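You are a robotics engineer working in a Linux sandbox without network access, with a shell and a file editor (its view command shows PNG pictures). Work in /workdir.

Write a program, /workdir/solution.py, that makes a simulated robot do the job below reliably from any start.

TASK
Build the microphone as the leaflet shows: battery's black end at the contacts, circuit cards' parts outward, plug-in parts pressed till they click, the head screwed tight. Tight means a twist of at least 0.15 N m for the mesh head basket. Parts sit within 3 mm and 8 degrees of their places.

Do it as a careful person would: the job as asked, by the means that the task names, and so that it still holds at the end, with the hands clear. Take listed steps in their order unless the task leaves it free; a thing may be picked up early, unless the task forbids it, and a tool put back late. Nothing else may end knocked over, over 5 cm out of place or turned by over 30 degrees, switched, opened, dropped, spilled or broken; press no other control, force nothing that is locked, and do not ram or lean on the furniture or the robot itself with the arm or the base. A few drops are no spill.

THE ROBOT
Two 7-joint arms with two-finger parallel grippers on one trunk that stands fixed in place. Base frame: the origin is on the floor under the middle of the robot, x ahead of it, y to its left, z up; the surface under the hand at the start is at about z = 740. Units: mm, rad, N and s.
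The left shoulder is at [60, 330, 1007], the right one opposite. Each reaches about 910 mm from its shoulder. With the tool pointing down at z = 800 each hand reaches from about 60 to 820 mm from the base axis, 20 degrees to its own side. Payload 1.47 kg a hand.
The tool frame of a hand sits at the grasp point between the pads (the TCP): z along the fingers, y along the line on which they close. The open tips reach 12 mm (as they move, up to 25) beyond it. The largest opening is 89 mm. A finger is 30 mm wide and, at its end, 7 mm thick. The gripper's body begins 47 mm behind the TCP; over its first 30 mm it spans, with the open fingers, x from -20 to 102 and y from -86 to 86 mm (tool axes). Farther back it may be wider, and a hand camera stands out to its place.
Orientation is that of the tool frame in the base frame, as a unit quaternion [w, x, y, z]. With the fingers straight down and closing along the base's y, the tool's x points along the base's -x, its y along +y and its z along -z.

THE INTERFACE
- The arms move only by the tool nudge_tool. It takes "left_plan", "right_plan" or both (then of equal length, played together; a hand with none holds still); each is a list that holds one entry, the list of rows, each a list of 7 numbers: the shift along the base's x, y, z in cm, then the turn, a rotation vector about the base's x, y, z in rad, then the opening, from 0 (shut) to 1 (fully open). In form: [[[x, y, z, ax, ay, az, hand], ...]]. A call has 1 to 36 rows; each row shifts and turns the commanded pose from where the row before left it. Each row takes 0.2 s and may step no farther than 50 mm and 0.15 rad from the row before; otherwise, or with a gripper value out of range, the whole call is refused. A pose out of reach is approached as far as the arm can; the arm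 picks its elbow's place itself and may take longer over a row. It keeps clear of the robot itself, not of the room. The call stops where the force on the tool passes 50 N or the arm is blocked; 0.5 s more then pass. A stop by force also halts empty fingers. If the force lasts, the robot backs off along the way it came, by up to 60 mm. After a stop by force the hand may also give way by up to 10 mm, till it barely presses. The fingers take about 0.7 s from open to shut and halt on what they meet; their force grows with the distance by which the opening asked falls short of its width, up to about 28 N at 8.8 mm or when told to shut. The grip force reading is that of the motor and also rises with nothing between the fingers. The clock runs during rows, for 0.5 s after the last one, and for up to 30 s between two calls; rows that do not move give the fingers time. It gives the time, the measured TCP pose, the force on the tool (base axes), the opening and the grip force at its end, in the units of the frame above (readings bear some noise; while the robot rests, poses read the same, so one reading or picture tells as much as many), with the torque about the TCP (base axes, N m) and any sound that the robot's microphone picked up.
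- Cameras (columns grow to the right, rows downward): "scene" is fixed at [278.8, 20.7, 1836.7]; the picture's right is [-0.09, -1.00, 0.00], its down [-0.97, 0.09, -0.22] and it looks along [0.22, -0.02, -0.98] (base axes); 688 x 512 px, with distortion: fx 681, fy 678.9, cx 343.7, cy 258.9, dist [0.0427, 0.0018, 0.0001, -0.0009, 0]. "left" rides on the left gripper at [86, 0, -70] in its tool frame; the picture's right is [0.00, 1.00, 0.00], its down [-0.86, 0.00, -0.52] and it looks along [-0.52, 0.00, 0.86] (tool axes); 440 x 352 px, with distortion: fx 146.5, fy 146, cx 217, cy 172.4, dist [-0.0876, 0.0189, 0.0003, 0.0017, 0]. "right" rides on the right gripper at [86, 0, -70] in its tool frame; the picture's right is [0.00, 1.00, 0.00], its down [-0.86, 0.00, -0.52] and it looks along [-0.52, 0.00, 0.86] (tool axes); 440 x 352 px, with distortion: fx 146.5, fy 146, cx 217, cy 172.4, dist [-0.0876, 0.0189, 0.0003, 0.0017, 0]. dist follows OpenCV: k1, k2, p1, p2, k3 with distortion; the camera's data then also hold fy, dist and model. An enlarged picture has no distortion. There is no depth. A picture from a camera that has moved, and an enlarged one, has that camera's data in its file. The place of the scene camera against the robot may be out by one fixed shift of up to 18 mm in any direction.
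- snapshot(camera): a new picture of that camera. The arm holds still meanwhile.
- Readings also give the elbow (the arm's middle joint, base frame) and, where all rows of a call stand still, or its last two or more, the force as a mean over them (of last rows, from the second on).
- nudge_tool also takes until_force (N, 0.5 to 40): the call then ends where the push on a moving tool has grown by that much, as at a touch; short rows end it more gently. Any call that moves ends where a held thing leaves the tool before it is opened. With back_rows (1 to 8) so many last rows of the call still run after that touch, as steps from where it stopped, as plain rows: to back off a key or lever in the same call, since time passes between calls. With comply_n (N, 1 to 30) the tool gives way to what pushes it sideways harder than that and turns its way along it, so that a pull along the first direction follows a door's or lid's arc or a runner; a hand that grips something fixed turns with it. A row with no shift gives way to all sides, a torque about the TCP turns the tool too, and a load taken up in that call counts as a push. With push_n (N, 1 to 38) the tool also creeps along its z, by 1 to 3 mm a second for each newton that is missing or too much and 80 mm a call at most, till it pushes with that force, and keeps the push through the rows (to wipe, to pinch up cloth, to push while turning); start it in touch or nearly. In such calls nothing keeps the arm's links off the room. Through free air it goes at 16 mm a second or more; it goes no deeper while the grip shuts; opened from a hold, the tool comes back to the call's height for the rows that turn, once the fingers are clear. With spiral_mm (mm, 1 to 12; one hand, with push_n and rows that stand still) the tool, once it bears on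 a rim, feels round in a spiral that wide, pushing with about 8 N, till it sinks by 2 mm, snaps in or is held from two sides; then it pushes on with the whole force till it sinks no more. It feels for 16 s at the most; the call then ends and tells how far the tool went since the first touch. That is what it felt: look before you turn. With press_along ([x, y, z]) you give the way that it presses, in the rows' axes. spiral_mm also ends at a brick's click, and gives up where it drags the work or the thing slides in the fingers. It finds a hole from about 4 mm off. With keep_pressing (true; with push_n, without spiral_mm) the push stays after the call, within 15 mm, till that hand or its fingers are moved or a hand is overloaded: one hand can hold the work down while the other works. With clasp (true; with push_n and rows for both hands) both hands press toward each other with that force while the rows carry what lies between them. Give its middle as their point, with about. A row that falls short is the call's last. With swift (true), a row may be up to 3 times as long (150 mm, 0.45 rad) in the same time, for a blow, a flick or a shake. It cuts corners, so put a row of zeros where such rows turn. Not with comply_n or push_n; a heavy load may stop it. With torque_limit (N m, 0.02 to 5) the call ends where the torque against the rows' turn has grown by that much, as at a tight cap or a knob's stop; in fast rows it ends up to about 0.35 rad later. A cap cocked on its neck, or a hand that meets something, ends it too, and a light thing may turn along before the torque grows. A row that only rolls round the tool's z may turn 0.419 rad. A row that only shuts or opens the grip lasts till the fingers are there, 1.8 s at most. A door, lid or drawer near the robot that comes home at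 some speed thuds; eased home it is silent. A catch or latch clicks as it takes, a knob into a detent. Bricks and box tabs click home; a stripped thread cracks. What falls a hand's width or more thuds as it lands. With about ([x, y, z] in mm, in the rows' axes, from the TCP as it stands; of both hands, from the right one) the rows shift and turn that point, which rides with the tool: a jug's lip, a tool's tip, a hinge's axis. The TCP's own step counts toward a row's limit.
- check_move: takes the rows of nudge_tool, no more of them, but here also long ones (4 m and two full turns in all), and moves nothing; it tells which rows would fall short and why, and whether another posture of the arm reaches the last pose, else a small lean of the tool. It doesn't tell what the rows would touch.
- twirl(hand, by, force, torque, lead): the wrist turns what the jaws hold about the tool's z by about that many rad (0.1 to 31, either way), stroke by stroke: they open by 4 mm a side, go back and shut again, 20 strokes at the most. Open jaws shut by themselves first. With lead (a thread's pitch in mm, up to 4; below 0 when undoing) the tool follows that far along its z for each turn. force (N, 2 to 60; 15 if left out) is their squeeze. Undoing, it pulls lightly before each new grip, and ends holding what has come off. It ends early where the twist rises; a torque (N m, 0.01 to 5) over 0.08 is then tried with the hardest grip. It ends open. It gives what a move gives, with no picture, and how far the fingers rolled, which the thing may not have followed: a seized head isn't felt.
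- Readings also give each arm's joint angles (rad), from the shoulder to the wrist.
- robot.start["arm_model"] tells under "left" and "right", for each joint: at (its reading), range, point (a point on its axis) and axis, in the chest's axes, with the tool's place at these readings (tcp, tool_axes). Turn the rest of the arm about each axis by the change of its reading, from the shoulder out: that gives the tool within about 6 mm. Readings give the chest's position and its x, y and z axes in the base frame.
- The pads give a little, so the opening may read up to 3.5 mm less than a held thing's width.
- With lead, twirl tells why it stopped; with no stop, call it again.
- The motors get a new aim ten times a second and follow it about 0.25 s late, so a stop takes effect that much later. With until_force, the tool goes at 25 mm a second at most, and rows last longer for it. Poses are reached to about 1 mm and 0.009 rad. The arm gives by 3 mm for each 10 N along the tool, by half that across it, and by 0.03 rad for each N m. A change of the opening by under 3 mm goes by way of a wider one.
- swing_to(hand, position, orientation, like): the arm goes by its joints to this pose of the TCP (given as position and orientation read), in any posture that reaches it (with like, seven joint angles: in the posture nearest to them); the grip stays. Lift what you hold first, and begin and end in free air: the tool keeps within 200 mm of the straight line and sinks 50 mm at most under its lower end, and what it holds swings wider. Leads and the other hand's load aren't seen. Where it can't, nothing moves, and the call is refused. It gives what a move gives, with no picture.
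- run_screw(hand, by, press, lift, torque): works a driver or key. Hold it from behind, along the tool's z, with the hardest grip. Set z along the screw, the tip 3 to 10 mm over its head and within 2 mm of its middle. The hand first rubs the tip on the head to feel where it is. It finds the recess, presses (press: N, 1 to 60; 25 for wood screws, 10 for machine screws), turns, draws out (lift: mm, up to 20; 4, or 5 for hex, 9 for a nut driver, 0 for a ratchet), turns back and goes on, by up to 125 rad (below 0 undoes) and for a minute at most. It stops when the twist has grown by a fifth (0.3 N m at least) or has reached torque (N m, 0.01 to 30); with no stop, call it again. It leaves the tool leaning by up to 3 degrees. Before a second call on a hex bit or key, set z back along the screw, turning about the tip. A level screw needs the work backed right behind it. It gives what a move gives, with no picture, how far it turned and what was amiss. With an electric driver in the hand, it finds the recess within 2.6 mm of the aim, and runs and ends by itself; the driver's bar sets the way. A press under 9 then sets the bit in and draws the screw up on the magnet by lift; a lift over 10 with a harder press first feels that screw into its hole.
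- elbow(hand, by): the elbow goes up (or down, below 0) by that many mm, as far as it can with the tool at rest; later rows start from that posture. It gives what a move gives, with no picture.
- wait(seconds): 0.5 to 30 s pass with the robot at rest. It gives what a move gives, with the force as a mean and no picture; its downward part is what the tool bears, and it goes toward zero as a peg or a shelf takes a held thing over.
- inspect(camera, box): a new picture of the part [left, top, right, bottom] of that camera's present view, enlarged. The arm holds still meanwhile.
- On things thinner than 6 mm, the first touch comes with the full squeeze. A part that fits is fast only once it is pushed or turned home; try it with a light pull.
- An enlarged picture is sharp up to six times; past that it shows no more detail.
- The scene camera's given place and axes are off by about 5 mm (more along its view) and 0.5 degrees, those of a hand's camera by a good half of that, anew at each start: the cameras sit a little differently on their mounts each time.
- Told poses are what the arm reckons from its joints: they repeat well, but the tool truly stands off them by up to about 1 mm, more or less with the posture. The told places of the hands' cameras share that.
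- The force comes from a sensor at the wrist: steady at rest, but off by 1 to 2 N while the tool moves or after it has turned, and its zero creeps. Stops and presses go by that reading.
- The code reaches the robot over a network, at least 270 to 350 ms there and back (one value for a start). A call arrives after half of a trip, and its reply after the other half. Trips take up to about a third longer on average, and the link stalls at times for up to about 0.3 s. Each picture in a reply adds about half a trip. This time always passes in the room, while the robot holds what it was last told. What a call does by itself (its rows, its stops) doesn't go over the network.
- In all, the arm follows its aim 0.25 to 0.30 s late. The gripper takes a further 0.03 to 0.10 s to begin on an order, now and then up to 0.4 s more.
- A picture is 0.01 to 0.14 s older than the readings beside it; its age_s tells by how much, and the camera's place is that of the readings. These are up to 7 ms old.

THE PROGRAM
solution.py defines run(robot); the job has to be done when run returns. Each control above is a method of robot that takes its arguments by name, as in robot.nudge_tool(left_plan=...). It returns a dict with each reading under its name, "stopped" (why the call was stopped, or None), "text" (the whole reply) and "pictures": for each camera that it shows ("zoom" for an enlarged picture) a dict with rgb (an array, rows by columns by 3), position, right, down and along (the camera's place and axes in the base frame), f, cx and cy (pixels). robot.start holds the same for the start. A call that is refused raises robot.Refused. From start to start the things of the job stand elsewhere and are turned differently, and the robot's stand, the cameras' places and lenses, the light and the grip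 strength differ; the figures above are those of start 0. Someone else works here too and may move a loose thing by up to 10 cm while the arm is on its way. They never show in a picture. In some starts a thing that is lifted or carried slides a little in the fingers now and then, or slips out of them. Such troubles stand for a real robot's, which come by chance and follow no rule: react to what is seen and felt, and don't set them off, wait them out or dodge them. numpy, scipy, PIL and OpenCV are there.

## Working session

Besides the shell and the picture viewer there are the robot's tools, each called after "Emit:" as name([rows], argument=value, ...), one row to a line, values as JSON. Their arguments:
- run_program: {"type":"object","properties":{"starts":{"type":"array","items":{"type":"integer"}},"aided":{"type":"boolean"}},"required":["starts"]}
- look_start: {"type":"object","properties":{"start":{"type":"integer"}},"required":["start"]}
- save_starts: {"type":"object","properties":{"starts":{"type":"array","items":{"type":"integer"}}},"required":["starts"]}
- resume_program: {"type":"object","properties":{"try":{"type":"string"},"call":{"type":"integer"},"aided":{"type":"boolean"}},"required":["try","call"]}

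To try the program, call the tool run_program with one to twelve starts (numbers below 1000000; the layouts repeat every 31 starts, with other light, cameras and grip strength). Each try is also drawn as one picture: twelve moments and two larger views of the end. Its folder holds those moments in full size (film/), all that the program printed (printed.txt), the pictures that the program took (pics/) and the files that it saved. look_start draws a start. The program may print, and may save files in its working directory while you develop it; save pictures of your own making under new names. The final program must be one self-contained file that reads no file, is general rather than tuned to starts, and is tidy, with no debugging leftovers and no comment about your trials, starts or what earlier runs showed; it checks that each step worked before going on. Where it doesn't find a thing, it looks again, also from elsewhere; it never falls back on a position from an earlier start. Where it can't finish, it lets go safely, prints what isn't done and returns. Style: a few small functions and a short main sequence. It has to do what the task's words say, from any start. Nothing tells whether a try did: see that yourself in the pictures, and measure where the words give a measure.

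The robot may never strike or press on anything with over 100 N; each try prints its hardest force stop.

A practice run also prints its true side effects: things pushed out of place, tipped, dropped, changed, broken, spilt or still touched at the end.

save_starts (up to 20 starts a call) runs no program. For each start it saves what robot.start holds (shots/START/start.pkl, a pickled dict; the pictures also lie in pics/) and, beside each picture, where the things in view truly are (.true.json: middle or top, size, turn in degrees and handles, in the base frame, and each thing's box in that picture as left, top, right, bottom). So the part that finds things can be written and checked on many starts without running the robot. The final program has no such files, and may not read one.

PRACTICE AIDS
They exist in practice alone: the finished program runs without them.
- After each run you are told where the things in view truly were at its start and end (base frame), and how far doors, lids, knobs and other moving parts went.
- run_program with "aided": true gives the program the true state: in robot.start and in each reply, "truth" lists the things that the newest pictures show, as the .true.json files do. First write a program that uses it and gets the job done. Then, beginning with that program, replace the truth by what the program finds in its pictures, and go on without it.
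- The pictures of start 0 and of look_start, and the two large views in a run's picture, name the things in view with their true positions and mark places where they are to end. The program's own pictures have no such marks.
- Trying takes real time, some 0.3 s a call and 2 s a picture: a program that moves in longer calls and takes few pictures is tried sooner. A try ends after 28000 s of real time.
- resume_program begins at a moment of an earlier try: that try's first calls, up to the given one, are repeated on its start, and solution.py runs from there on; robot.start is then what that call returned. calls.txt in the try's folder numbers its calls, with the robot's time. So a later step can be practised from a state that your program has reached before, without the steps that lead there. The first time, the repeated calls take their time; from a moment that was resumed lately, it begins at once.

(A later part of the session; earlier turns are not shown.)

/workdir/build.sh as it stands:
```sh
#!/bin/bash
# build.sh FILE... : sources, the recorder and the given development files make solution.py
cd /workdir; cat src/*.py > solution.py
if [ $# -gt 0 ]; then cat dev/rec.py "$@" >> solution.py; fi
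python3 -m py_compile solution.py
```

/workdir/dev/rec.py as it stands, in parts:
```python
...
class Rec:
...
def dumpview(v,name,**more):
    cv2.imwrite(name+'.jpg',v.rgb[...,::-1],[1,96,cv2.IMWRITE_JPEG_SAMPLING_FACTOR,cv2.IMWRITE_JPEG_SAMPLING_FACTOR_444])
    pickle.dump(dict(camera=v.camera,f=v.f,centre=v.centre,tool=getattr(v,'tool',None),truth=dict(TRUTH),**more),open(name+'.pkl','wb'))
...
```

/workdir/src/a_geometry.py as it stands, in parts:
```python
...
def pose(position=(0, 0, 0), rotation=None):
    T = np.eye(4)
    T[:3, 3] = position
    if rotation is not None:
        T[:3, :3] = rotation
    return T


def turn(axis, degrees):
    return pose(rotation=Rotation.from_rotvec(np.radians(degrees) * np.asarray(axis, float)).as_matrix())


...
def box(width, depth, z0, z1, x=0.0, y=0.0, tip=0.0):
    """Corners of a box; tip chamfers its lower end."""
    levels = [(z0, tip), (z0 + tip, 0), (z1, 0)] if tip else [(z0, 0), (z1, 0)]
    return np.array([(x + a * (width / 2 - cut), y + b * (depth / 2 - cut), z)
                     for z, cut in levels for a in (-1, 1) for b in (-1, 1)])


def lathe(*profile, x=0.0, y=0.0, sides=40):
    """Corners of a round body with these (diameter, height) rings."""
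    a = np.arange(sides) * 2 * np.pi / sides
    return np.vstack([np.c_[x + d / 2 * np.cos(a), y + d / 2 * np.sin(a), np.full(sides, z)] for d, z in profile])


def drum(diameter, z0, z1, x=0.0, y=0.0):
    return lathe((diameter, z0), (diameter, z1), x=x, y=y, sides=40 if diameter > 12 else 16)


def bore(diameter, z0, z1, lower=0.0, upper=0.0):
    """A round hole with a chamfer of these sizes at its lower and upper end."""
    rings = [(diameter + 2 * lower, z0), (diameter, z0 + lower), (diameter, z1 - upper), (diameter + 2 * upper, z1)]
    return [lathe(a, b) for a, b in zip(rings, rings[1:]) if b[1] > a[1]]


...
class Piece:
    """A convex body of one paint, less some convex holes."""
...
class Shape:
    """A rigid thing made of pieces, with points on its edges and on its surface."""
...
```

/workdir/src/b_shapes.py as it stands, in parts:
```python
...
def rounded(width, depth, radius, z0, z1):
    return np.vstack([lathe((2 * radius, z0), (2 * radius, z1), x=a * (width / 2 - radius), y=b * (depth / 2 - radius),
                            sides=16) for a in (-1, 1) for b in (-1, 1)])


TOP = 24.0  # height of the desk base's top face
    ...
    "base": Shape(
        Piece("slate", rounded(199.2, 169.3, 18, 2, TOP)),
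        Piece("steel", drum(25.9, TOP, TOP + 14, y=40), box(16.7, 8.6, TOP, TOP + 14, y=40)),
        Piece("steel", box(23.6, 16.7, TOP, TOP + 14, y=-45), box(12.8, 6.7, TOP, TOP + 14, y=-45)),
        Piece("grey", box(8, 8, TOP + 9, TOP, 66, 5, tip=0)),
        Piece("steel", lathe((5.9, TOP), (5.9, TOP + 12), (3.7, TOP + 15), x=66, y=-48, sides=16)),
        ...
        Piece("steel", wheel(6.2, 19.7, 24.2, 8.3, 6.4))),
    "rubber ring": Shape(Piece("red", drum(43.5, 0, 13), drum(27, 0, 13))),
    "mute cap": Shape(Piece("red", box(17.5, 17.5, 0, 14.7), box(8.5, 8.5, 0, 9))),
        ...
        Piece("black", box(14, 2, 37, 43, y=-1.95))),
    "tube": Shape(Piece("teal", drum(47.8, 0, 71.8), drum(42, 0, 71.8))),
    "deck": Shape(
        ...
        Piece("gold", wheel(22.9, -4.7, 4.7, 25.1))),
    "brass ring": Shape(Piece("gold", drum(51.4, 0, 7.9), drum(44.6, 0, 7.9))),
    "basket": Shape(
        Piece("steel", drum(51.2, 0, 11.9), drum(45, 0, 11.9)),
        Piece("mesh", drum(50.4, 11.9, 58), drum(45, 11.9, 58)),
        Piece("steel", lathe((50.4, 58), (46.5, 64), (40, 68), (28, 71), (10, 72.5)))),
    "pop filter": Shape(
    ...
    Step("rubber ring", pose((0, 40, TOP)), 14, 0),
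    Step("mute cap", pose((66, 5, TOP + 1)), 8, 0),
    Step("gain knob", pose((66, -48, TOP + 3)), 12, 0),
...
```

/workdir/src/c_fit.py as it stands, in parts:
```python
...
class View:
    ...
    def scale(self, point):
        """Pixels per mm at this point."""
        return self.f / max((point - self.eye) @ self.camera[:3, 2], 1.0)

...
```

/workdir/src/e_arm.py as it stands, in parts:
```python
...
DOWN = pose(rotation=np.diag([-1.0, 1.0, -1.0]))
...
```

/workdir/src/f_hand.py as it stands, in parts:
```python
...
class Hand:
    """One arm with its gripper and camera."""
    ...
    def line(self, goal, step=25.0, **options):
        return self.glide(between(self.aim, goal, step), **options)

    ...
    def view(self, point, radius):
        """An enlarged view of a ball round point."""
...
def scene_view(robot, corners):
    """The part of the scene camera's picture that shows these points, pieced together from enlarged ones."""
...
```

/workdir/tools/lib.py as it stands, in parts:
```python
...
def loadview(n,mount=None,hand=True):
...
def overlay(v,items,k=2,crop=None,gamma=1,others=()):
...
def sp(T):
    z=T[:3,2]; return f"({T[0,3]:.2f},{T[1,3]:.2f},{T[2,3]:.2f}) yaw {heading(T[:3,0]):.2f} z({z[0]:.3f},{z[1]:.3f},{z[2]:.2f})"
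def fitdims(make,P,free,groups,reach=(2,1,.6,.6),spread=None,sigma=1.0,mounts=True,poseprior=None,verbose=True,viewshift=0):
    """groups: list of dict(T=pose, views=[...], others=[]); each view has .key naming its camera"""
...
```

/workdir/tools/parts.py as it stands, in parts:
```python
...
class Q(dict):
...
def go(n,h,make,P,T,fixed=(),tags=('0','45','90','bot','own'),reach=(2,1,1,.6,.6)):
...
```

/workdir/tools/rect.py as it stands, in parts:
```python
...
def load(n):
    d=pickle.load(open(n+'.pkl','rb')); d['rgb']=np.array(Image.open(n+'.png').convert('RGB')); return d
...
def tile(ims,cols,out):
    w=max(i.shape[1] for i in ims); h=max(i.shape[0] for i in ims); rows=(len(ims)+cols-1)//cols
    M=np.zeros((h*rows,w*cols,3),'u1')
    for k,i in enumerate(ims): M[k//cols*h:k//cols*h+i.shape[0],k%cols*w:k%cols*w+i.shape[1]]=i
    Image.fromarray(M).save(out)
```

View /workdir/view/a.png

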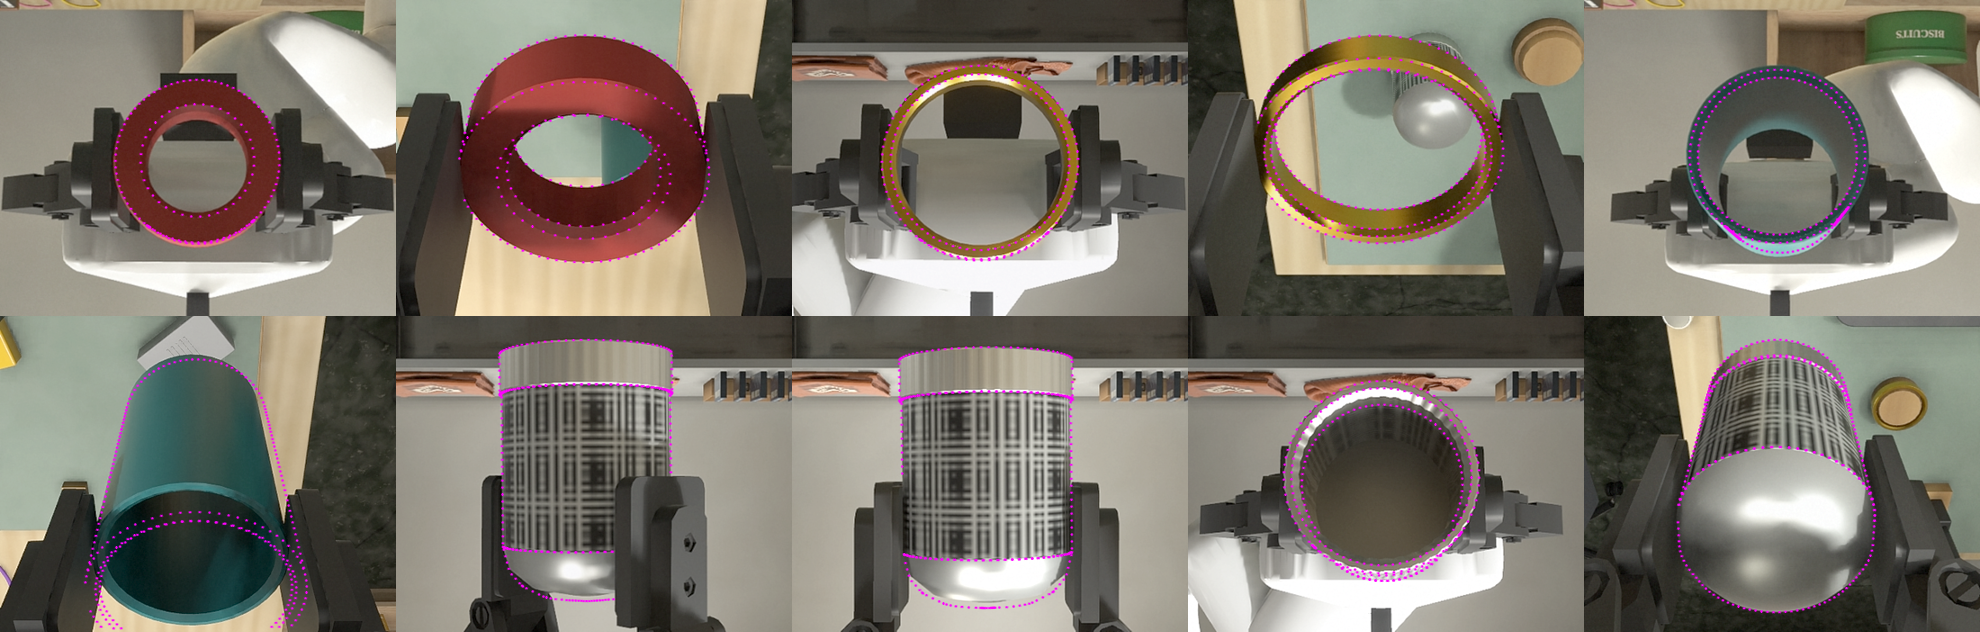

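```bash
cd /workdir && python3 - <<'E'
exec(open('/workdir/tools/parts.py').read())
import pickle
hand=lambda n:pickle.load(open(R+n+'_own.pkl','rb'))['cam']
ims=[]
ims+=go('tube',hand('tube'),lambda p:Shape(Piece('red',drum(p.D,0,p.h),*bore(p.d,0,p.h,p.c,p.c))),dict(D=47.8,h=72,d=42,c=1.3),(19,0))[3:]
def mk(p):
    p=Q(p)
    return Shape(
        Piece("slate", np.vstack([rounded(p.W, p.L, p.r, p.z0, TOP-p.bz),rounded(p.W-2*p.b,p.L-2*p.b,p.r-p.b,TOP-p.bz,TOP)])),
        Piece("steel", drum(p.pd, TOP, TOP + p.ph, y=40), box(p.pa, p.pb, TOP, TOP + p.ph, y=40)),
        Piece("steel", box(p.qw, p.ql, TOP, TOP + p.qh, y=-45), box(p.qa, p.qb, TOP, TOP + p.qh, y=-45)),
        Piece("grey", np.vstack([box(p.m, p.m, TOP, TOP + p.m1, 66, 5),box(p.mt, p.mt, TOP + p.m1, TOP + p.m2, 66, 5)])),
        Piece("steel", lathe((5.9, TOP), (5.9, TOP + p.k1), (3.7, TOP + p.k2), x=66, y=-48, sides=16)),
        Piece("steel", lathe((11.6, TOP), (11.6, TOP + 1.8), x=66, y=-48, sides=6)),
        *[Piece("slate", box(p.bw, p.bl, TOP, TOP + p.bh, -66, -25+s*(p.bo-p.bl/2)), box(p.iw, p.bl-p.bo+p.io, TOP, TOP + p.bh, -66, -25+s*(p.io-(p.bl-p.bo+p.io)/2))) for s in (1,-1)])
P=dict(W=200,L=170,r=18,z0=1,b=1,bz=1,pd=26,ph=14,pa=16.7,pb=8.6,qw=23.6,ql=16.7,qh=14,qa=12.8,qb=6.7,m=8,mt=5.4,m1=6.5,m2=9,k1=12,k2=15,bw=33.4,bl=16.4,bh=12,bo=28.55,iw=27.6,io=25.65)
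vs=[]
for n in sorted(glob.glob('runs/007_start4/left?.pkl')+glob.glob('runs/007_start4/right?.pkl')+glob.glob('runs/007_start4/detail*.pkl')):
    v=loadview(n[:-4]); v.key='right' if 'right' in n else 'left'; vs.append(v)
G=[dict(T=pose((550,-60,749))@turn(Z,-90),views=vs)]
P,M=fitdims(mk,P,[k for k in P if k not in('W','L')],G,reach=(3,2,1,1,.6,.6),viewshift=.4,sigma=.7)
print(sp(G[0]['T']))
ims+=[overlay(v,[(mk(P),G[0]['T'])],1.0,gamma=.7) for v in vs if any(k in v.name for k in('detail0_','detail2_2','detail2_3','left0','left2'))]
tile(ims,5,'view/a.png')
E
```

```text
tube: D=47.41 h=71.34 d=43.89 c=0.27
     (-0.68,-1.16,85.14) yaw 178.32 z(-0.005,-0.001,-1.00) op 48.1 [0.85 0.86 0.85 0.78 0.59]
r=18.21 z0=0.58 b=0.06 bz=0.12 pd=25.84 ph=14.98 pa=16.67 pb=8.57 qw=23.60 ql=16.71 qh=14.82 qa=12.91 qb=6.69 m=7.17 mt=8.04 m1=6.49 m2=7.95 k1=11.78 k2=15.97 bw=33.28 bl=16.35 bh=13.17 bo=28.51 iw=27.75 io=25.54
left [ 1.53 -1.2  -5.29] [-0.06  0.26 -0.18]
right [ 2.26  0.21 -0.36] [ 0.31 -0.07  0.04]
(550.30,-59.77,746.98) yaw -89.88 z(0.001,0.000,1.00)
```

View /workdir/view/a.png

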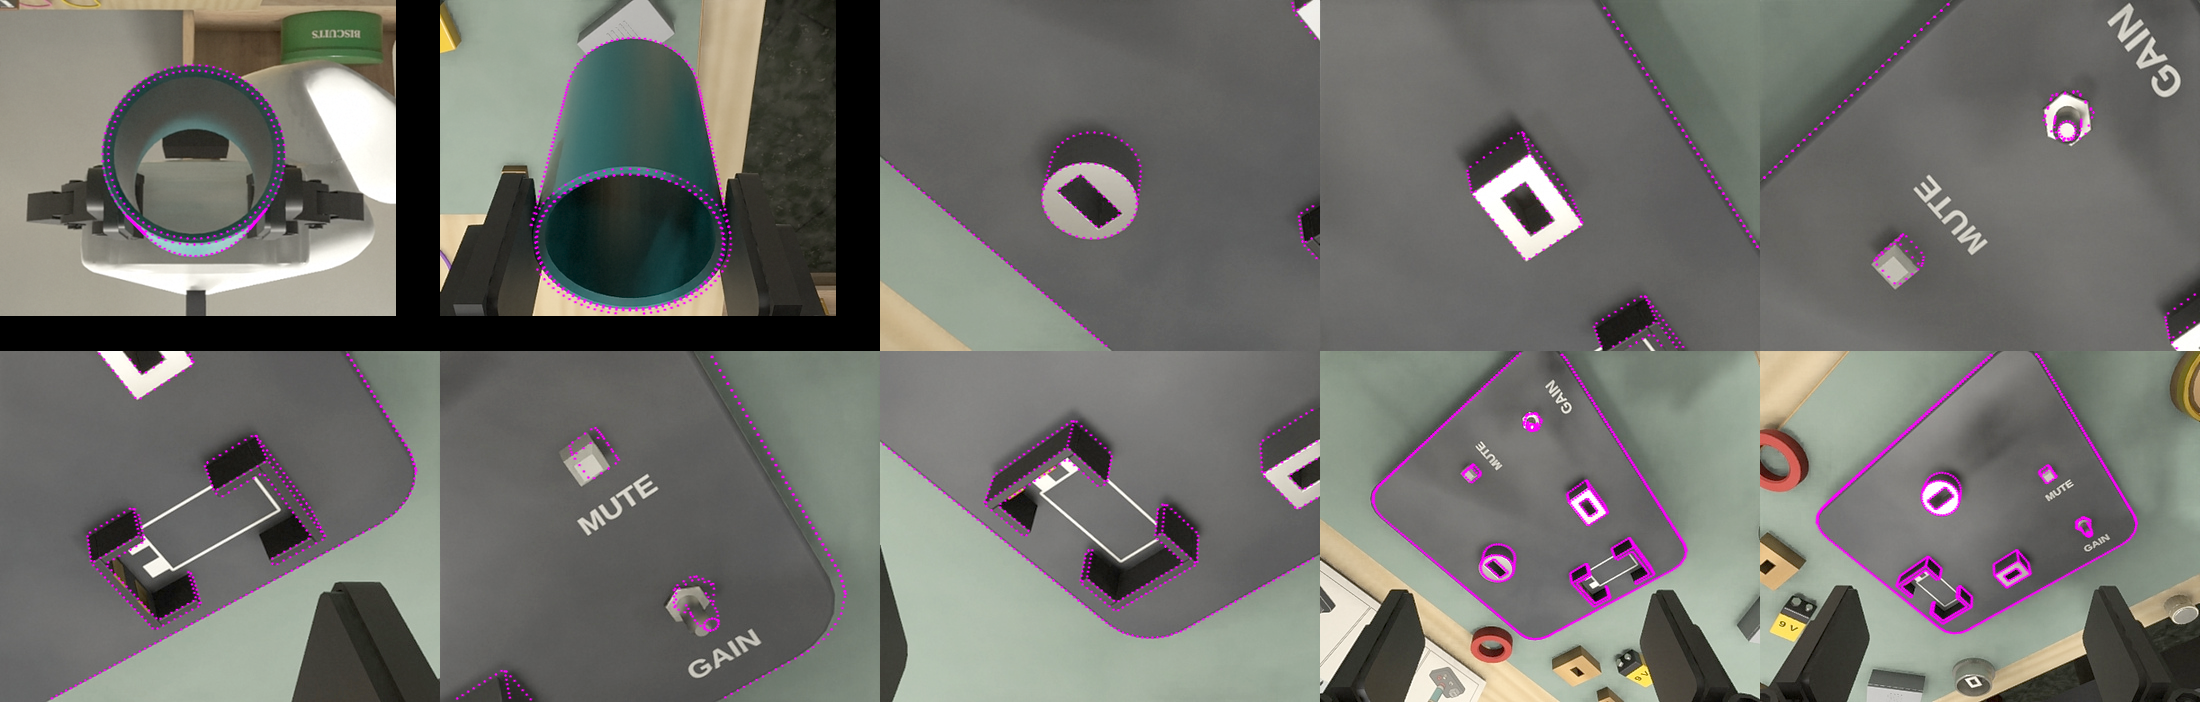

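```bash
cd /workdir && python3 - <<'E'
s=open('src/b_shapes.py').read()
s=s.replace('Piece("slate", rounded(199.2, 169.3, 18, 2, TOP)),','Piece("slate", rounded(199.3, 169.3, 18, 1, TOP)),')
s=s.replace('Piece("grey", box(8, 8, TOP + 9, TOP, 66, 5, tip=0)),','Piece("grey", np.vstack([box(8, 8, TOP, TOP + 6.5, 66, 5), box(5.4, 5.4, TOP, TOP + 9, 66, 5)])),')
s=s.replace('Piece("red", drum(43.5, 0, 13), drum(27, 0, 13))','Piece("red", drum(43.3, 0, 13), *bore(27, 0, 13, 1.5, 1.5))')
s=s.replace('Piece("teal", drum(47.8, 0, 71.8), drum(42, 0, 71.8))','Piece("teal", drum(47.9, 0, 72), *bore(42, 0, 72, 1.2, 1.2))')
s=s.replace('Piece("gold", drum(51.4, 0, 7.9), drum(44.6, 0, 7.9))','Piece("gold", drum(51.5, 0, 7.9), *bore(44.6, 0, 7.9, 1.2, 1.2))')
s=s.replace('''Piece("steel", drum(51.2, 0, 11.9), drum(45, 0, 11.9)),
        Piece("mesh", drum(50.4, 11.9, 58), drum(45, 11.9, 58)),
        Piece("steel", lathe((50.4, 58), (46.5, 64), (40, 68), (28, 71), (10, 72.5)))),''','''Piece("steel", drum(51.4, 0, 11.9), *bore(44.8, 0, 11.9, 1.4)),
        Piece("mesh", drum(50.2, 11.9, 56.8), drum(44.8, 11.9, 56.8)),
        Piece("steel", lathe((50.2, 56.8), (49, 60.5), (46.3, 64), (39.4, 68), (28, 71), (10, 72.7)))),''')
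s=s.replace('pose((66, 5, TOP + 1))','pose((66, 5, TOP + 2))')
open('src/b_shapes.py','w').write(s)
E
cat > dev/collect2.py <<'E'
def run(robot):
    robot=Rec(robot); hands=[Hand(robot,n) for n in('left','right')]
    for h in hands: h.line(pose((250,480*h.side,1130))@DOWN,45)
    grid=np.array([(x,y,750) for x in range(250,1001,25) for y in range(-650,651,25)])
    v=scene_view(robot,grid); dumpview(v,'scene')
    for h in hands:
        h.line(pose((430,230*h.side,1060))@turn(Z,90*h.side)@DOWN,45)
        dumpview(h.view(np.array([550,0,750.]),3000),f'wide_{h.name}',opening=h.opening)
E
./build.sh dev/collect2.py
```

```text
(no output)
```

Emit:
run_program(starts=[33,34,36,37,38,40,41,42,43,44,45,46], aided=true)

```text
start 33: the program ran to its end; ended at 24 s after 21 calls; force stops 0; side effects: none; picture: runs/010_start33/film.png
truly, at the start (base frame, mm): microphone desk base middle [626.0, -28.0, 768.0], turned 73.0 degrees; rubber damping ring middle [390.0, 306.0, 747.0], turned 131.0 degrees; preamp circuit card middle [681.0, 250.0, 780.0], turned -90.0 degrees; preamp circuit card middle [681.0, 325.0, 780.0], turned -90.0 degrees; microphone body tube middle [616.0, 272.0, 785.0], turned 17.0 degrees; brass trim ring middle [585.0, -195.0, 765.0], turned -90.0 degrees; nine volt battery middle [490.0, 186.0, 758.0], turned 173.0 degrees; microphone frame middle [843.0, 217.0, 762.0], turned -82.0 degrees; capsule deck middle [631.0, 348.0, 758.0], turned 85.0 degrees; capsule saddle middle [483.0, 393.0, 761.0], turned 7.0 degrees; microphone capsule middle [481.0, 15.0, 754.0], turned -68.0 degrees; mesh head basket middle [784.0, -200.0, 766.0], turned -95.0 degrees; battery cover middle [729.0, 359.0, 760.0], turned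 -14.0 degrees; gain knob middle [773.0, -110.0, 749.0], turned 88.0 degrees; mute button cap middle [556.0, -350.0, 756.0], turned -142.0 degrees; pop filter middle [645.0, -330.0, 850.0], turned -90.0 degrees
truly, at the end (base frame, mm): microphone desk base middle [626.0, -28.0, 768.0], turned 73.0 degrees; rubber damping ring middle [390.0, 306.0, 747.0], turned 131.0 degrees; preamp circuit card middle [681.0, 250.0, 780.0], turned -90.0 degrees; preamp circuit card middle [681.0, 325.0, 780.0], turned -90.0 degrees; microphone body tube middle [616.0, 272.0, 785.0], turned 17.0 degrees; brass trim ring middle [585.0, -195.0, 765.0], turned -90.0 degrees; nine volt battery middle [490.0, 186.0, 758.0], turned 173.0 degrees; microphone frame middle [843.0, 217.0, 762.0], turned -82.0 degrees; capsule deck middle [631.0, 348.0, 758.0], turned 85.0 degrees; capsule saddle middle [483.0, 393.0, 761.0], turned 7.0 degrees; microphone capsule middle [481.0, 15.0, 754.0], turned -68.0 degrees; mesh head basket middle [784.0, -200.0, 766.0], turned -95.0 degrees; battery cover middle [729.0, 359.0, 760.0], turned -14.0 degrees; gain knob middle [773.0, -110.0, 749.0], turned 88.0 degrees; mute button cap middle [556.0, -350.0, 756.0], turned -142.0 degrees; pop filter middle [645.0, -330.0, 850.0], turned -90.0 degrees

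start 34: the program ran to its end; ended at 25 s after 21 calls; force stops 0; side effects: none; picture: runs/010_start34/film.png
truly, at the start (base frame, mm): microphone desk base middle [664.0, -19.0, 768.0], turned -70.0 degrees; rubber damping ring middle [457.0, 103.0, 753.0], turned 122.0 degrees; preamp circuit card middle [731.0, 250.0, 780.0], turned -90.0 degrees; preamp circuit card middle [731.0, 325.0, 780.0], turned -90.0 degrees; microphone body tube middle [441.0, 312.0, 776.0], turned 70.0 degrees; brass trim ring middle [635.0, -195.0, 765.0], turned -90.0 degrees; nine volt battery middle [623.0, 296.0, 758.0], turned -65.0 degrees; microphone frame middle [659.0, 220.0, 805.0], turned -53.0 degrees; capsule deck middle [671.0, 481.0, 749.0], turned -122.0 degrees; capsule saddle middle [768.0, 133.0, 761.0], turned 11.0 degrees; microphone capsule middle [757.0, 212.0, 754.0], turned -98.0 degrees; mesh head basket middle [493.0, -32.0, 785.0], turned 5.0 degrees; battery cover middle [500.0, 220.0, 760.0], turned 45.0 degrees; gain knob middle [493.0, -163.0, 758.0], turned -175.0 degrees; mute button cap middle [512.0, -292.0, 756.0], turned 122.0 degrees; pop filter middle [695.0, -330.0, 850.0], turned -90.0 degrees
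truly, at the end (base frame, mm): microphone desk base middle [664.0, -19.0, 768.0], turned -70.0 degrees; rubber damping ring middle [457.0, 103.0, 753.0], turned 122.0 degrees; preamp circuit card middle [731.0, 250.0, 780.0], turned -90.0 degrees; preamp circuit card middle [731.0, 325.0, 780.0], turned -90.0 degrees; microphone body tube middle [441.0, 312.0, 776.0], turned 70.0 degrees; brass trim ring middle [635.0, -195.0, 765.0], turned -90.0 degrees; nine volt battery middle [623.0, 296.0, 758.0], turned -65.0 degrees; microphone frame middle [659.0, 220.0, 805.0], turned -53.0 degrees; capsule deck middle [671.0, 481.0, 749.0], turned -122.0 degrees; capsule saddle middle [768.0, 133.0, 761.0], turned 11.0 degrees; microphone capsule middle [757.0, 212.0, 754.0], turned -98.0 degrees; mesh head basket middle [493.0, -32.0, 785.0], turned 5.0 degrees; battery cover middle [500.0, 220.0, 760.0], turned 45.0 degrees; gain knob middle [493.0, -163.0, 758.0], turned -175.0 degrees; mute button cap middle [512.0, -292.0, 756.0], turned 122.0 degrees; pop filter middle [695.0, -330.0, 850.0], turned -90.0 degrees

start 36: the program ran to its end; ended at 23 s after 21 calls; force stops 0; side effects: none; picture: runs/010_start36/film.png
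truly, at the start (base frame, mm): microphone desk base middle [728.0, -162.0, 768.0], turned 176.0 degrees; rubber damping ring middle [454.0, -69.0, 753.0], turned -174.0 degrees; preamp circuit card middle [731.0, 150.0, 780.0], turned -90.0 degrees; preamp circuit card middle [731.0, 225.0, 780.0], turned -90.0 degrees; microphone body tube middle [474.0, 22.0, 785.0], turned 107.0 degrees; brass trim ring middle [635.0, -295.0, 765.0], turned -90.0 degrees; nine volt battery middle [488.0, 194.0, 758.0], turned 69.0 degrees; microphone frame middle [859.0, -36.0, 770.0], turned 91.0 degrees; capsule deck middle [868.0, 198.0, 749.0], turned 70.0 degrees; capsule saddle middle [627.0, -39.0, 761.0], turned -154.0 degrees; microphone capsule middle [705.0, -21.0, 754.0], turned -80.0 degrees; mesh head basket middle [574.0, -185.0, 785.0], turned -180.0 degrees; battery cover middle [482.0, 265.0, 760.0], turned -92.0 degrees; gain knob middle [447.0, 134.0, 749.0], turned 8.0 degrees; mute button cap middle [578.0, -378.0, 756.0], turned 127.0 degrees; pop filter middle [695.0, -430.0, 850.0], turned -90.0 degrees
truly, at the end (base frame, mm): microphone desk base middle [728.0, -162.0, 768.0], turned 176.0 degrees; rubber damping ring middle [454.0, -69.0, 753.0], turned -174.0 degrees; preamp circuit card middle [731.0, 150.0, 780.0], turned -90.0 degrees; preamp circuit card middle [731.0, 225.0, 780.0], turned -90.0 degrees; microphone body tube middle [474.0, 22.0, 785.0], turned 107.0 degrees; brass trim ring middle [635.0, -295.0, 765.0], turned -90.0 degrees; nine volt battery middle [488.0, 194.0, 758.0], turned 69.0 degrees; microphone frame middle [859.0, -36.0, 770.0], turned 91.0 degrees; capsule deck middle [868.0, 198.0, 749.0], turned 70.0 degrees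; capsule saddle middle [627.0, -39.0, 761.0], turned -154.0 degrees; microphone capsule middle [705.0, -21.0, 754.0], turned -80.0 degrees; mesh head basket middle [574.0, -185.0, 785.0], turned -180.0 degrees; battery cover middle [482.0, 265.0, 760.0], turned -92.0 degrees; gain knob middle [447.0, 134.0, 749.0], turned 8.0 degrees; mute button cap middle [578.0, -378.0, 756.0], turned 127.0 degrees; pop filter middle [695.0, -430.0, 850.0], turned -90.0 degrees

start 37: the program ran to its end; ended at 22 s after 21 calls; force stops 0; side effects: none; picture: runs/010_start37/film.png
truly, at the start (base frame, mm): microphone desk base middle [457.0, -74.0, 768.0], turned 25.0 degrees; rubber damping ring middle [331.0, 246.0, 756.0], turned 167.0 degrees; preamp circuit card middle [581.0, 200.0, 780.0], turned -90.0 degrees; preamp circuit card middle [581.0, 275.0, 780.0], turned -90.0 degrees; microphone body tube middle [383.0, 352.0, 785.0], turned 155.0 degrees; brass trim ring middle [485.0, -245.0, 765.0], turned -90.0 degrees; nine volt battery middle [339.0, 174.0, 758.0], turned -136.0 degrees; microphone frame middle [543.0, 211.0, 768.0], turned 12.0 degrees; capsule deck middle [495.0, 275.0, 758.0], turned -157.0 degrees; capsule saddle middle [330.0, 106.0, 761.0], turned 38.0 degrees; microphone capsule middle [472.0, 362.0, 754.0], turned -59.0 degrees; mesh head basket middle [642.0, -401.0, 785.0], turned 135.0 degrees; battery cover middle [656.0, 180.0, 757.0], turned -13.0 degrees; gain knob middle [639.0, -159.0, 758.0], turned -147.0 degrees; mute button cap middle [483.0, 78.0, 756.0], turned -125.0 degrees; pop filter middle [545.0, -380.0, 850.0], turned -90.0 degrees
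truly, at the end (base frame, mm): microphone desk base middle [457.0, -74.0, 768.0], turned 25.0 degrees; rubber damping ring middle [331.0, 246.0, 756.0], turned 167.0 degrees; preamp circuit card middle [581.0, 200.0, 780.0], turned -90.0 degrees; preamp circuit card middle [581.0, 275.0, 780.0], turned -90.0 degrees; microphone body tube middle [383.0, 352.0, 785.0], turned 155.0 degrees; brass trim ring middle [485.0, -245.0, 765.0], turned -90.0 degrees; nine volt battery middle [339.0, 174.0, 758.0], turned -136.0 degrees; microphone frame middle [543.0, 211.0, 768.0], turned 12.0 degrees; capsule deck middle [495.0, 275.0, 758.0], turned -157.0 degrees; capsule saddle middle [330.0, 106.0, 761.0], turned 38.0 degrees; microphone capsule middle [472.0, 362.0, 754.0], turned -59.0 degrees; mesh head basket middle [642.0, -401.0, 785.0], turned 135.0 degrees; battery cover middle [656.0, 180.0, 757.0], turned -13.0 degrees; gain knob middle [639.0, -159.0, 758.0], turned -147.0 degrees; mute button cap middle [483.0, 78.0, 756.0], turned -125.0 degrees; pop filter middle [545.0, -380.0, 850.0], turned -90.0 degrees

start 38: the program ran to its end; ended at 21 s after 21 calls; force stops 0; side effects: none; picture: runs/010_start38/film.png
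truly, at the start (base frame, mm): microphone desk base middle [705.0, -133.0, 768.0], turned 115.0 degrees; rubber damping ring middle [488.0, -21.0, 756.0], turned -31.0 degrees; preamp circuit card middle [731.0, 96.0, 780.0], turned -90.0 degrees; preamp circuit card middle [731.0, 171.0, 780.0], turned -90.0 degrees; microphone body tube middle [440.0, 194.0, 780.0], turned 122.0 degrees; brass trim ring middle [638.0, -350.0, 765.0], turned -90.0 degrees; nine volt battery middle [564.0, 33.0, 758.0], turned 46.0 degrees; microphone frame middle [525.0, -132.0, 805.0], turned 108.0 degrees; capsule deck middle [678.0, 154.0, 758.0], turned 74.0 degrees; capsule saddle middle [537.0, 120.0, 761.0], turned -101.0 degrees; microphone capsule middle [800.0, 155.0, 752.0], turned 131.0 degrees; mesh head basket middle [780.0, -320.0, 785.0], turned -63.0 degrees; battery cover middle [701.0, 281.0, 757.0], turned 116.0 degrees; gain knob middle [702.0, -361.0, 758.0], turned -138.0 degrees; mute button cap middle [517.0, -206.0, 756.0], turned -34.0 degrees; pop filter middle [698.0, -484.0, 850.0], turned -90.0 degrees
truly, at the end (base frame, mm): microphone desk base middle [705.0, -133.0, 768.0], turned 115.0 degrees; rubber damping ring middle [488.0, -21.0, 756.0], turned -31.0 degrees; preamp circuit card middle [731.0, 96.0, 780.0], turned -90.0 degrees; preamp circuit card middle [731.0, 171.0, 780.0], turned -90.0 degrees; microphone body tube middle [440.0, 194.0, 780.0], turned 122.0 degrees; brass trim ring middle [638.0, -350.0, 765.0], turned -90.0 degrees; nine volt battery middle [564.0, 33.0, 758.0], turned 46.0 degrees; microphone frame middle [525.0, -132.0, 805.0], turned 108.0 degrees; capsule deck middle [678.0, 154.0, 758.0], turned 74.0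 degrees; capsule saddle middle [537.0, 120.0, 761.0], turned -101.0 degrees; microphone capsule middle [800.0, 155.0, 752.0], turned 131.0 degrees; mesh head basket middle [780.0, -320.0, 785.0], turned -63.0 degrees; battery cover middle [701.0, 281.0, 757.0], turned 116.0 degrees; gain knob middle [702.0, -361.0, 758.0], turned -138.0 degrees; mute button cap middle [517.0, -206.0, 756.0], turned -34.0 degrees; pop filter middle [698.0, -484.0, 850.0], turned -90.0 degrees

start 40: the program ran to its end; ended at 23 s after 21 calls; force stops 0; side effects: none; picture: runs/010_start40/film.png
truly, at the start (base frame, mm): microphone desk base middle [708.0, -55.0, 768.0], turned -179.0 degrees; rubber damping ring middle [497.0, -246.0, 756.0], turned -175.0 degrees; preamp circuit card middle [740.0, 163.0, 780.0], turned -91.0 degrees; preamp circuit card middle [742.0, 238.0, 780.0], turned -91.0 degrees; microphone body tube middle [830.0, 185.0, 776.0], turned -12.0 degrees; brass trim ring middle [635.0, -280.0, 765.0], turned -91.0 degrees; nine volt battery middle [475.0, 167.0, 758.0], turned 87.0 degrees; microphone frame middle [510.0, 275.0, 805.0], turned 46.0 degrees; capsule deck middle [653.0, 155.0, 758.0], turned 94.0 degrees; capsule saddle middle [439.0, 203.0, 746.0], turned -119.0 degrees; microphone capsule middle [765.0, 309.0, 754.0], turned 55.0 degrees; mesh head basket middle [778.0, -455.0, 785.0], turned 54.0 degrees; battery cover middle [557.0, 66.0, 760.0], turned 32.0 degrees; gain knob middle [672.0, 91.0, 758.0], turned -16.0 degrees; mute button cap middle [532.0, -114.0, 756.0], turned 128.0 degrees; pop filter middle [692.0, -416.0, 850.0], turned -91.0 degrees
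truly, at the end (base frame, mm): microphone desk base middle [708.0, -55.0, 768.0], turned -179.0 degrees; rubber damping ring middle [497.0, -246.0, 756.0], turned -175.0 degrees; preamp circuit card middle [740.0, 163.0, 780.0], turned -91.0 degrees; preamp circuit card middle [742.0, 238.0, 780.0], turned -91.0 degrees; microphone body tube middle [830.0, 185.0, 776.0], turned -12.0 degrees; brass trim ring middle [635.0, -280.0, 765.0], turned -91.0 degrees; nine volt battery middle [475.0, 167.0, 758.0], turned 87.0 degrees; microphone frame middle [510.0, 275.0, 805.0], turned 46.0 degrees; capsule deck middle [653.0, 155.0, 758.0], turned 94.0 degrees; capsule saddle middle [439.0, 203.0, 746.0], turned -119.0 degrees; microphone capsule middle [765.0, 309.0, 754.0], turned 55.0 degrees; mesh head basket middle [778.0, -455.0, 785.0], turned 54.0 degrees; battery cover middle [557.0, 66.0, 760.0], turned 32.0 degrees; gain knob middle [672.0, 91.0, 758.0], turned -16.0 degrees; mute button cap middle [532.0, -114.0, 756.0], turned 128.0 degrees; pop filter middle [692.0, -416.0, 850.0], turned -91.0 degrees

start 41: the program ran to its end; ended at 23 s after 21 calls; force stops 0; side effects: none; picture: runs/010_start41/film.png
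truly, at the start (base frame, mm): microphone desk base middle [593.0, 1.0, 768.0], turned -88.0 degrees; rubber damping ring middle [442.0, -13.0, 756.0], turned 9.0 degrees; preamp circuit card middle [665.0, 264.0, 780.0], turned -88.0 degrees; preamp circuit card middle [662.0, 338.0, 780.0], turned -88.0 degrees; microphone body tube middle [756.0, 330.0, 776.0], turned -126.0 degrees; brass trim ring middle [584.0, -184.0, 765.0], turned -88.0 degrees; nine volt battery middle [593.0, 162.0, 758.0], turned 135.0 degrees; microphone frame middle [389.0, 133.0, 796.0], turned -95.0 degrees; capsule deck middle [462.0, 416.0, 758.0], turned 169.0 degrees; capsule saddle middle [474.0, 117.0, 761.0], turned 150.0 degrees; microphone capsule middle [564.0, 356.0, 761.0], turned 86.0 degrees; mesh head basket middle [709.0, -344.0, 785.0], turned -49.0 degrees; battery cover middle [538.0, 298.0, 760.0], turned 106.0 degrees; gain knob middle [528.0, -164.0, 758.0], turned 117.0 degrees; mute button cap middle [768.0, -253.0, 749.0], turned -82.0 degrees; pop filter middle [649.0, -317.0, 850.0], turned -88.0 degrees
truly, at the end (base frame, mm): microphone desk base middle [593.0, 1.0, 768.0], turned -88.0 degrees; rubber damping ring middle [442.0, -13.0, 756.0], turned 9.0 degrees; preamp circuit card middle [665.0, 264.0, 780.0], turned -88.0 degrees; preamp circuit card middle [662.0, 338.0, 780.0], turned -88.0 degrees; microphone body tube middle [756.0, 330.0, 776.0], turned -126.0 degrees; brass trim ring middle [584.0, -184.0, 765.0], turned -88.0 degrees; nine volt battery middle [593.0, 162.0, 758.0], turned 135.0 degrees; microphone frame middle [389.0, 133.0, 796.0], turned -95.0 degrees; capsule deck middle [462.0, 416.0, 758.0], turned 169.0 degrees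; capsule saddle middle [474.0, 117.0, 761.0], turned 150.0 degrees; microphone capsule middle [564.0, 356.0, 761.0], turned 86.0 degrees; mesh head basket middle [709.0, -344.0, 785.0], turned -49.0 degrees; battery cover middle [538.0, 298.0, 760.0], turned 106.0 degrees; gain knob middle [528.0, -164.0, 758.0], turned 117.0 degrees; mute button cap middle [768.0, -253.0, 749.0], turned -82.0 degrees; pop filter middle [649.0, -317.0, 850.0], turned -88.0 degrees

start 42: the program ran to its end; ended at 28 s after 22 calls; force stops 0; side effects: none; picture: runs/010_start42/film.png
truly, at the start (base frame, mm): microphone desk base middle [644.0, -162.0, 768.0], turned -90.0 degrees; rubber damping ring middle [445.0, -224.0, 752.0], turned 56.0 degrees; preamp circuit card middle [727.0, 98.0, 780.0], turned -90.0 degrees; preamp circuit card middle [728.0, 173.0, 780.0], turned -90.0 degrees; microphone body tube middle [830.0, -210.0, 764.0], turned -82.0 degrees; brass trim ring middle [628.0, -346.0, 765.0], turned -90.0 degrees; nine volt battery middle [669.0, 134.0, 758.0], turned 132.0 degrees; microphone frame middle [654.0, 99.0, 772.0], turned -132.0 degrees; capsule deck middle [509.0, 136.0, 758.0], turned 156.0 degrees; capsule saddle middle [485.0, 229.0, 761.0], turned 159.0 degrees; microphone capsule middle [786.0, 74.0, 754.0], turned 145.0 degrees; mesh head basket middle [543.0, -314.0, 785.0], turned 167.0 degrees; battery cover middle [551.0, 256.0, 760.0], turned -59.0 degrees; gain knob middle [491.0, -160.0, 758.0], turned 97.0 degrees; mute button cap middle [566.0, -399.0, 756.0], turned -21.0 degrees; pop filter middle [687.0, -482.0, 850.0], turned -90.0 degrees
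truly, at the end (base frame, mm): microphone desk base middle [644.0, -162.0, 768.0], turned -90.0 degrees; rubber damping ring middle [445.0, -224.0, 752.0], turned 56.0 degrees; preamp circuit card middle [727.0, 98.0, 780.0], turned -90.0 degrees; preamp circuit card middle [728.0, 173.0, 780.0], turned -90.0 degrees; microphone body tube middle [830.0, -210.0, 764.0], turned -82.0 degrees; brass trim ring middle [628.0, -346.0, 765.0], turned -90.0 degrees; nine volt battery middle [669.0, 134.0, 758.0], turned 132.0 degrees; microphone frame middle [654.0, 99.0, 772.0], turned -132.0 degrees; capsule deck middle [509.0, 136.0, 758.0], turned 156.0 degrees; capsule saddle middle [485.0, 229.0, 761.0], turned 159.0 degrees; microphone capsule middle [786.0, 74.0, 754.0], turned 145.0 degrees; mesh head basket middle [543.0, -314.0, 785.0], turned 167.0 degrees; battery cover middle [551.0, 256.0, 760.0], turned -59.0 degrees; gain knob middle [491.0, -160.0, 758.0], turned 97.0 degrees; mute button cap middle [566.0, -399.0, 756.0], turned -21.0 degrees; pop filter middle [687.0, -482.0, 850.0], turned -90.0 degrees

start 43: the program ran to its end; ended at 24 s after 22 calls; force stops 0; side effects: none; picture: runs/010_start43/film.png
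truly, at the start (base frame, mm): microphone desk base middle [600.0, -10.0, 768.0], turned -90.0 degrees; rubber damping ring middle [755.0, 231.0, 753.0], turned 62.0 degrees; preamp circuit card middle [681.0, 250.0, 780.0], turned -90.0 degrees; preamp circuit card middle [681.0, 325.0, 780.0], turned -90.0 degrees; microphone body tube middle [797.0, 81.0, 763.0], turned 94.0 degrees; brass trim ring middle [585.0, -195.0, 765.0], turned -90.0 degrees; nine volt battery middle [385.0, 251.0, 749.0], turned -177.0 degrees; microphone frame middle [461.0, 309.0, 805.0], turned -162.0 degrees; capsule deck middle [643.0, 387.0, 758.0], turned -73.0 degrees; capsule saddle middle [623.0, 298.0, 761.0], turned -135.0 degrees; microphone capsule middle [525.0, 385.0, 754.0], turned -123.0 degrees; mesh head basket middle [444.0, -278.0, 785.0], turned -79.0 degrees; battery cover middle [497.0, 152.0, 760.0], turned -122.0 degrees; gain knob middle [467.0, 25.0, 758.0], turned -49.0 degrees; mute button cap middle [739.0, -298.0, 756.0], turned 163.0 degrees; pop filter middle [645.0, -330.0, 850.0], turned -90.0 degrees
truly, at the end (base frame, mm): microphone desk base middle [600.0, -10.0, 768.0], turned -90.0 degrees; rubber damping ring middle [755.0, 231.0, 753.0], turned 62.0 degrees; preamp circuit card middle [681.0, 250.0, 780.0], turned -90.0 degrees; preamp circuit card middle [681.0, 325.0, 780.0], turned -90.0 degrees; microphone body tube middle [797.0, 81.0, 763.0], turned 94.0 degrees; brass trim ring middle [585.0, -195.0, 765.0], turned -90.0 degrees; nine volt battery middle [385.0, 251.0, 749.0], turned -177.0 degrees; microphone frame middle [461.0, 309.0, 805.0], turned -162.0 degrees; capsule deck middle [643.0, 387.0, 758.0], turned -73.0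 degrees; capsule saddle middle [623.0, 298.0, 761.0], turned -135.0 degrees; microphone capsule middle [525.0, 385.0, 754.0], turned -123.0 degrees; mesh head basket middle [444.0, -278.0, 785.0], turned -79.0 degrees; battery cover middle [497.0, 152.0, 760.0], turned -122.0 degrees; gain knob middle [467.0, 25.0, 758.0], turned -49.0 degrees; mute button cap middle [739.0, -298.0, 756.0], turned 163.0 degrees; pop filter middle [645.0, -330.0, 850.0], turned -90.0 degrees

start 44: the program ran to its end; ended at 24 s after 22 calls; force stops 0; side effects: none; picture: runs/010_start44/film.png
truly, at the start (base frame, mm): microphone desk base middle [732.0, -149.0, 767.0], turned -178.0 degrees; rubber damping ring middle [482.0, -70.0, 756.0], turned -70.0 degrees; preamp circuit card middle [731.0, 100.0, 780.0], turned -90.0 degrees; preamp circuit card middle [731.0, 175.0, 780.0], turned -90.0 degrees; microphone body tube middle [839.0, 263.0, 763.0], turned -72.0 degrees; brass trim ring middle [635.0, -345.0, 765.0], turned -90.0 degrees; nine volt battery middle [555.0, 11.0, 758.0], turned -79.0 degrees; microphone frame middle [577.0, -211.0, 805.0], turned 135.0 degrees; capsule deck middle [704.0, 242.0, 758.0], turned 155.0 degrees; capsule saddle middle [585.0, 164.0, 761.0], turned 162.0 degrees; microphone capsule middle [461.0, -165.0, 752.0], turned 175.0 degrees; mesh head basket middle [676.0, -570.0, 785.0], turned 103.0 degrees; battery cover middle [568.0, 336.0, 751.0], turned 74.0 degrees; gain knob middle [515.0, -400.0, 758.0], turned 25.0 degrees; mute button cap middle [606.0, -31.0, 756.0], turned -7.0 degrees; pop filter middle [695.0, -480.0, 850.0], turned -90.0 degrees
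truly, at the end (base frame, mm): microphone desk base middle [732.0, -149.0, 767.0], turned -178.0 degrees; rubber damping ring middle [482.0, -70.0, 756.0], turned -70.0 degrees; preamp circuit card middle [731.0, 100.0, 780.0], turned -90.0 degrees; preamp circuit card middle [731.0, 175.0, 780.0], turned -90.0 degrees; microphone body tube middle [839.0, 263.0, 763.0], turned -72.0 degrees; brass trim ring middle [635.0, -345.0, 765.0], turned -90.0 degrees; nine volt battery middle [555.0, 11.0, 758.0], turned -79.0 degrees; microphone frame middle [577.0, -211.0, 805.0], turned 135.0 degrees; capsule deck middle [704.0, 242.0, 758.0], turned 155.0 degrees; capsule saddle middle [585.0, 164.0, 761.0], turned 162.0 degrees; microphone capsule middle [461.0, -165.0, 752.0], turned 175.0 degrees; mesh head basket middle [676.0, -570.0, 785.0], turned 103.0 degrees; battery cover middle [568.0, 336.0, 751.0], turned 74.0 degrees; gain knob middle [515.0, -400.0, 758.0], turned 25.0 degrees; mute button cap middle [606.0, -31.0, 756.0], turned -7.0 degrees; pop filter middle [695.0, -480.0, 850.0], turned -90.0 degrees

start 45: the program ran to its end; ended at 22 s after 18 calls; force stops 0; side effects: none; picture: runs/010_start45/film.png
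truly, at the start (base frame, mm): microphone desk base middle [593.0, 80.0, 768.0], turned -94.0 degrees; rubber damping ring middle [540.0, -62.0, 756.0], turned -169.0 degrees; preamp circuit card middle [636.0, 313.0, 780.0], turned -91.0 degrees; preamp circuit card middle [638.0, 388.0, 780.0], turned -91.0 degrees; microphone body tube middle [463.0, 508.0, 780.0], turned 167.0 degrees; brass trim ring middle [531.0, -130.0, 765.0], turned -91.0 degrees; nine volt battery middle [466.0, 330.0, 758.0], turned 130.0 degrees; microphone frame middle [551.0, 230.0, 805.0], turned 28.0 degrees; capsule deck middle [608.0, 458.0, 758.0], turned 170.0 degrees; capsule saddle middle [696.0, 468.0, 761.0], turned -86.0 degrees; microphone capsule middle [555.0, 337.0, 754.0], turned -48.0 degrees; mesh head basket middle [740.0, -199.0, 765.0], turned 75.0 degrees; battery cover middle [361.0, 303.0, 758.0], turned -39.0 degrees; gain knob middle [408.0, 202.0, 758.0], turned -159.0 degrees; mute button cap middle [519.0, -285.0, 756.0], turned -37.0 degrees; pop filter middle [589.0, -266.0, 850.0], turned -91.0 degrees
truly, at the end (base frame, mm): microphone desk base middle [593.0, 80.0, 768.0], turned -94.0 degrees; rubber damping ring middle [540.0, -62.0, 756.0], turned -169.0 degrees; preamp circuit card middle [636.0, 313.0, 780.0], turned -91.0 degrees; preamp circuit card middle [638.0, 388.0, 780.0], turned -91.0 degrees; microphone body tube middle [463.0, 508.0, 780.0], turned 167.0 degrees; brass trim ring middle [531.0, -130.0, 765.0], turned -91.0 degrees; nine volt battery middle [466.0, 330.0, 758.0], turned 130.0 degrees; microphone frame middle [551.0, 230.0, 805.0], turned 28.0 degrees; capsule deck middle [608.0, 458.0, 758.0], turned 170.0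 degrees; capsule saddle middle [696.0, 468.0, 761.0], turned -86.0 degrees; microphone capsule middle [555.0, 337.0, 754.0], turned -48.0 degrees; mesh head basket middle [740.0, -199.0, 765.0], turned 75.0 degrees; battery cover middle [361.0, 303.0, 758.0], turned -39.0 degrees; gain knob middle [408.0, 202.0, 758.0], turned -159.0 degrees; mute button cap middle [519.0, -285.0, 756.0], turned -37.0 degrees; pop filter middle [589.0, -266.0, 850.0], turned -91.0 degrees

start 46: the program ran to its end; ended at 22 s after 18 calls; force stops 0; side effects: none; picture: runs/010_start46/film.png
truly, at the start (base frame, mm): microphone desk base middle [634.0, -18.0, 768.0], turned 92.0 degrees; rubber damping ring middle [480.0, -299.0, 756.0], turned -48.0 degrees; preamp circuit card middle [634.0, 197.0, 780.0], turned -89.0 degrees; preamp circuit card middle [632.0, 272.0, 780.0], turned -89.0 degrees; microphone body tube middle [533.0, 240.0, 785.0], turned -104.0 degrees; brass trim ring middle [548.0, -251.0, 765.0], turned -89.0 degrees; nine volt battery middle [375.0, 197.0, 758.0], turned 85.0 degrees; microphone frame middle [466.0, 351.0, 805.0], turned 3.0 degrees; capsule deck middle [420.0, 18.0, 758.0], turned 6.0 degrees; capsule saddle middle [728.0, 282.0, 749.0], turned 175.0 degrees; microphone capsule middle [581.0, 347.0, 754.0], turned -60.0 degrees; mesh head basket middle [392.0, -277.0, 785.0], turned 164.0 degrees; battery cover middle [473.0, 110.0, 760.0], turned -163.0 degrees; gain knob middle [395.0, -212.0, 758.0], turned 90.0 degrees; mute button cap middle [432.0, -117.0, 756.0], turned 163.0 degrees; pop filter middle [611.0, -384.0, 850.0], turned -89.0 degrees
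truly, at the end (base frame, mm): microphone desk base middle [634.0, -18.0, 768.0], turned 92.0 degrees; rubber damping ring middle [480.0, -299.0, 756.0], turned -48.0 degrees; preamp circuit card middle [634.0, 197.0, 780.0], turned -89.0 degrees; preamp circuit card middle [632.0, 272.0, 780.0], turned -89.0 degrees; microphone body tube middle [533.0, 240.0, 785.0], turned -104.0 degrees; brass trim ring middle [548.0, -251.0, 765.0], turned -89.0 degrees; nine volt battery middle [375.0, 197.0, 758.0], turned 85.0 degrees; microphone frame middle [466.0, 351.0, 805.0], turned 3.0 degrees; capsule deck middle [420.0, 18.0, 758.0], turned 6.0 degrees; capsule saddle middle [728.0, 282.0, 749.0], turned 175.0 degrees; microphone capsule middle [581.0, 347.0, 754.0], turned -60.0 degrees; mesh head basket middle [392.0, -277.0, 785.0], turned 164.0 degrees; battery cover middle [473.0, 110.0, 760.0], turned -163.0 degrees; gain knob middle [395.0, -212.0, 758.0], turned 90.0 degrees; mute button cap middle [432.0, -117.0, 756.0], turned 163.0 degrees; pop filter middle [611.0, -384.0, 850.0], turned -89.0 degrees
```

```bash
cd /workdir && python3 - <<'E'
exec(open('/workdir/tools/lib.py').read())
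S=[33,34,36,37,38,40,41,42,43,44,45,46]
ims=[]
for s in S:
    v=loadview(f'runs/010_start{s}/scene'); k=500/max(v.rgb.shape)
    ims.append(cv2.resize(v.rgb,None,fx=k,fy=k,interpolation=cv2.INTER_AREA)); print(s,v.rgb.shape,v.eye,round(v.scale(np.array([600,0,750])),2),end='; ')
tile(ims,4,'view/a.png')
E
```

```text
33 (1533, 2061, 3) [ 369.7  -96.4 1869.5] 1.72; 34 (1510, 1950, 3) [ 361.5 -194.5 1781.9] 1.54; 36 (1470, 2061, 3) [ 379.8   57.2 1826.4] 1.66; 37 (1444, 2061, 3) [ 286.2 -123.5 1857.5] 1.58; 38 (1533, 2061, 3) [ 431.7 -248.9 1800.9] 1.6; 40 (1533, 2061, 3) [ 432.9   92.5 1840. ] 1.77; 41 (1533, 2061, 3) [ 364.9 -170.  1816.1] 1.78; 42 (1456, 1964, 3) [ 437.6 -160.  1823.3] 1.61; 43 (1482, 2061, 3) [ 399.6   -8.6 1786.2] 1.64; 44 (1456, 2061, 3) [ 370.7    3.9 1880.8] 1.59; 45 (1403, 2041, 3) [ 207.5  111.4 1854.1] 1.75; 46 (1255, 1922, 3) [ 204.8  634.6 1396.6] 1.78; 
```

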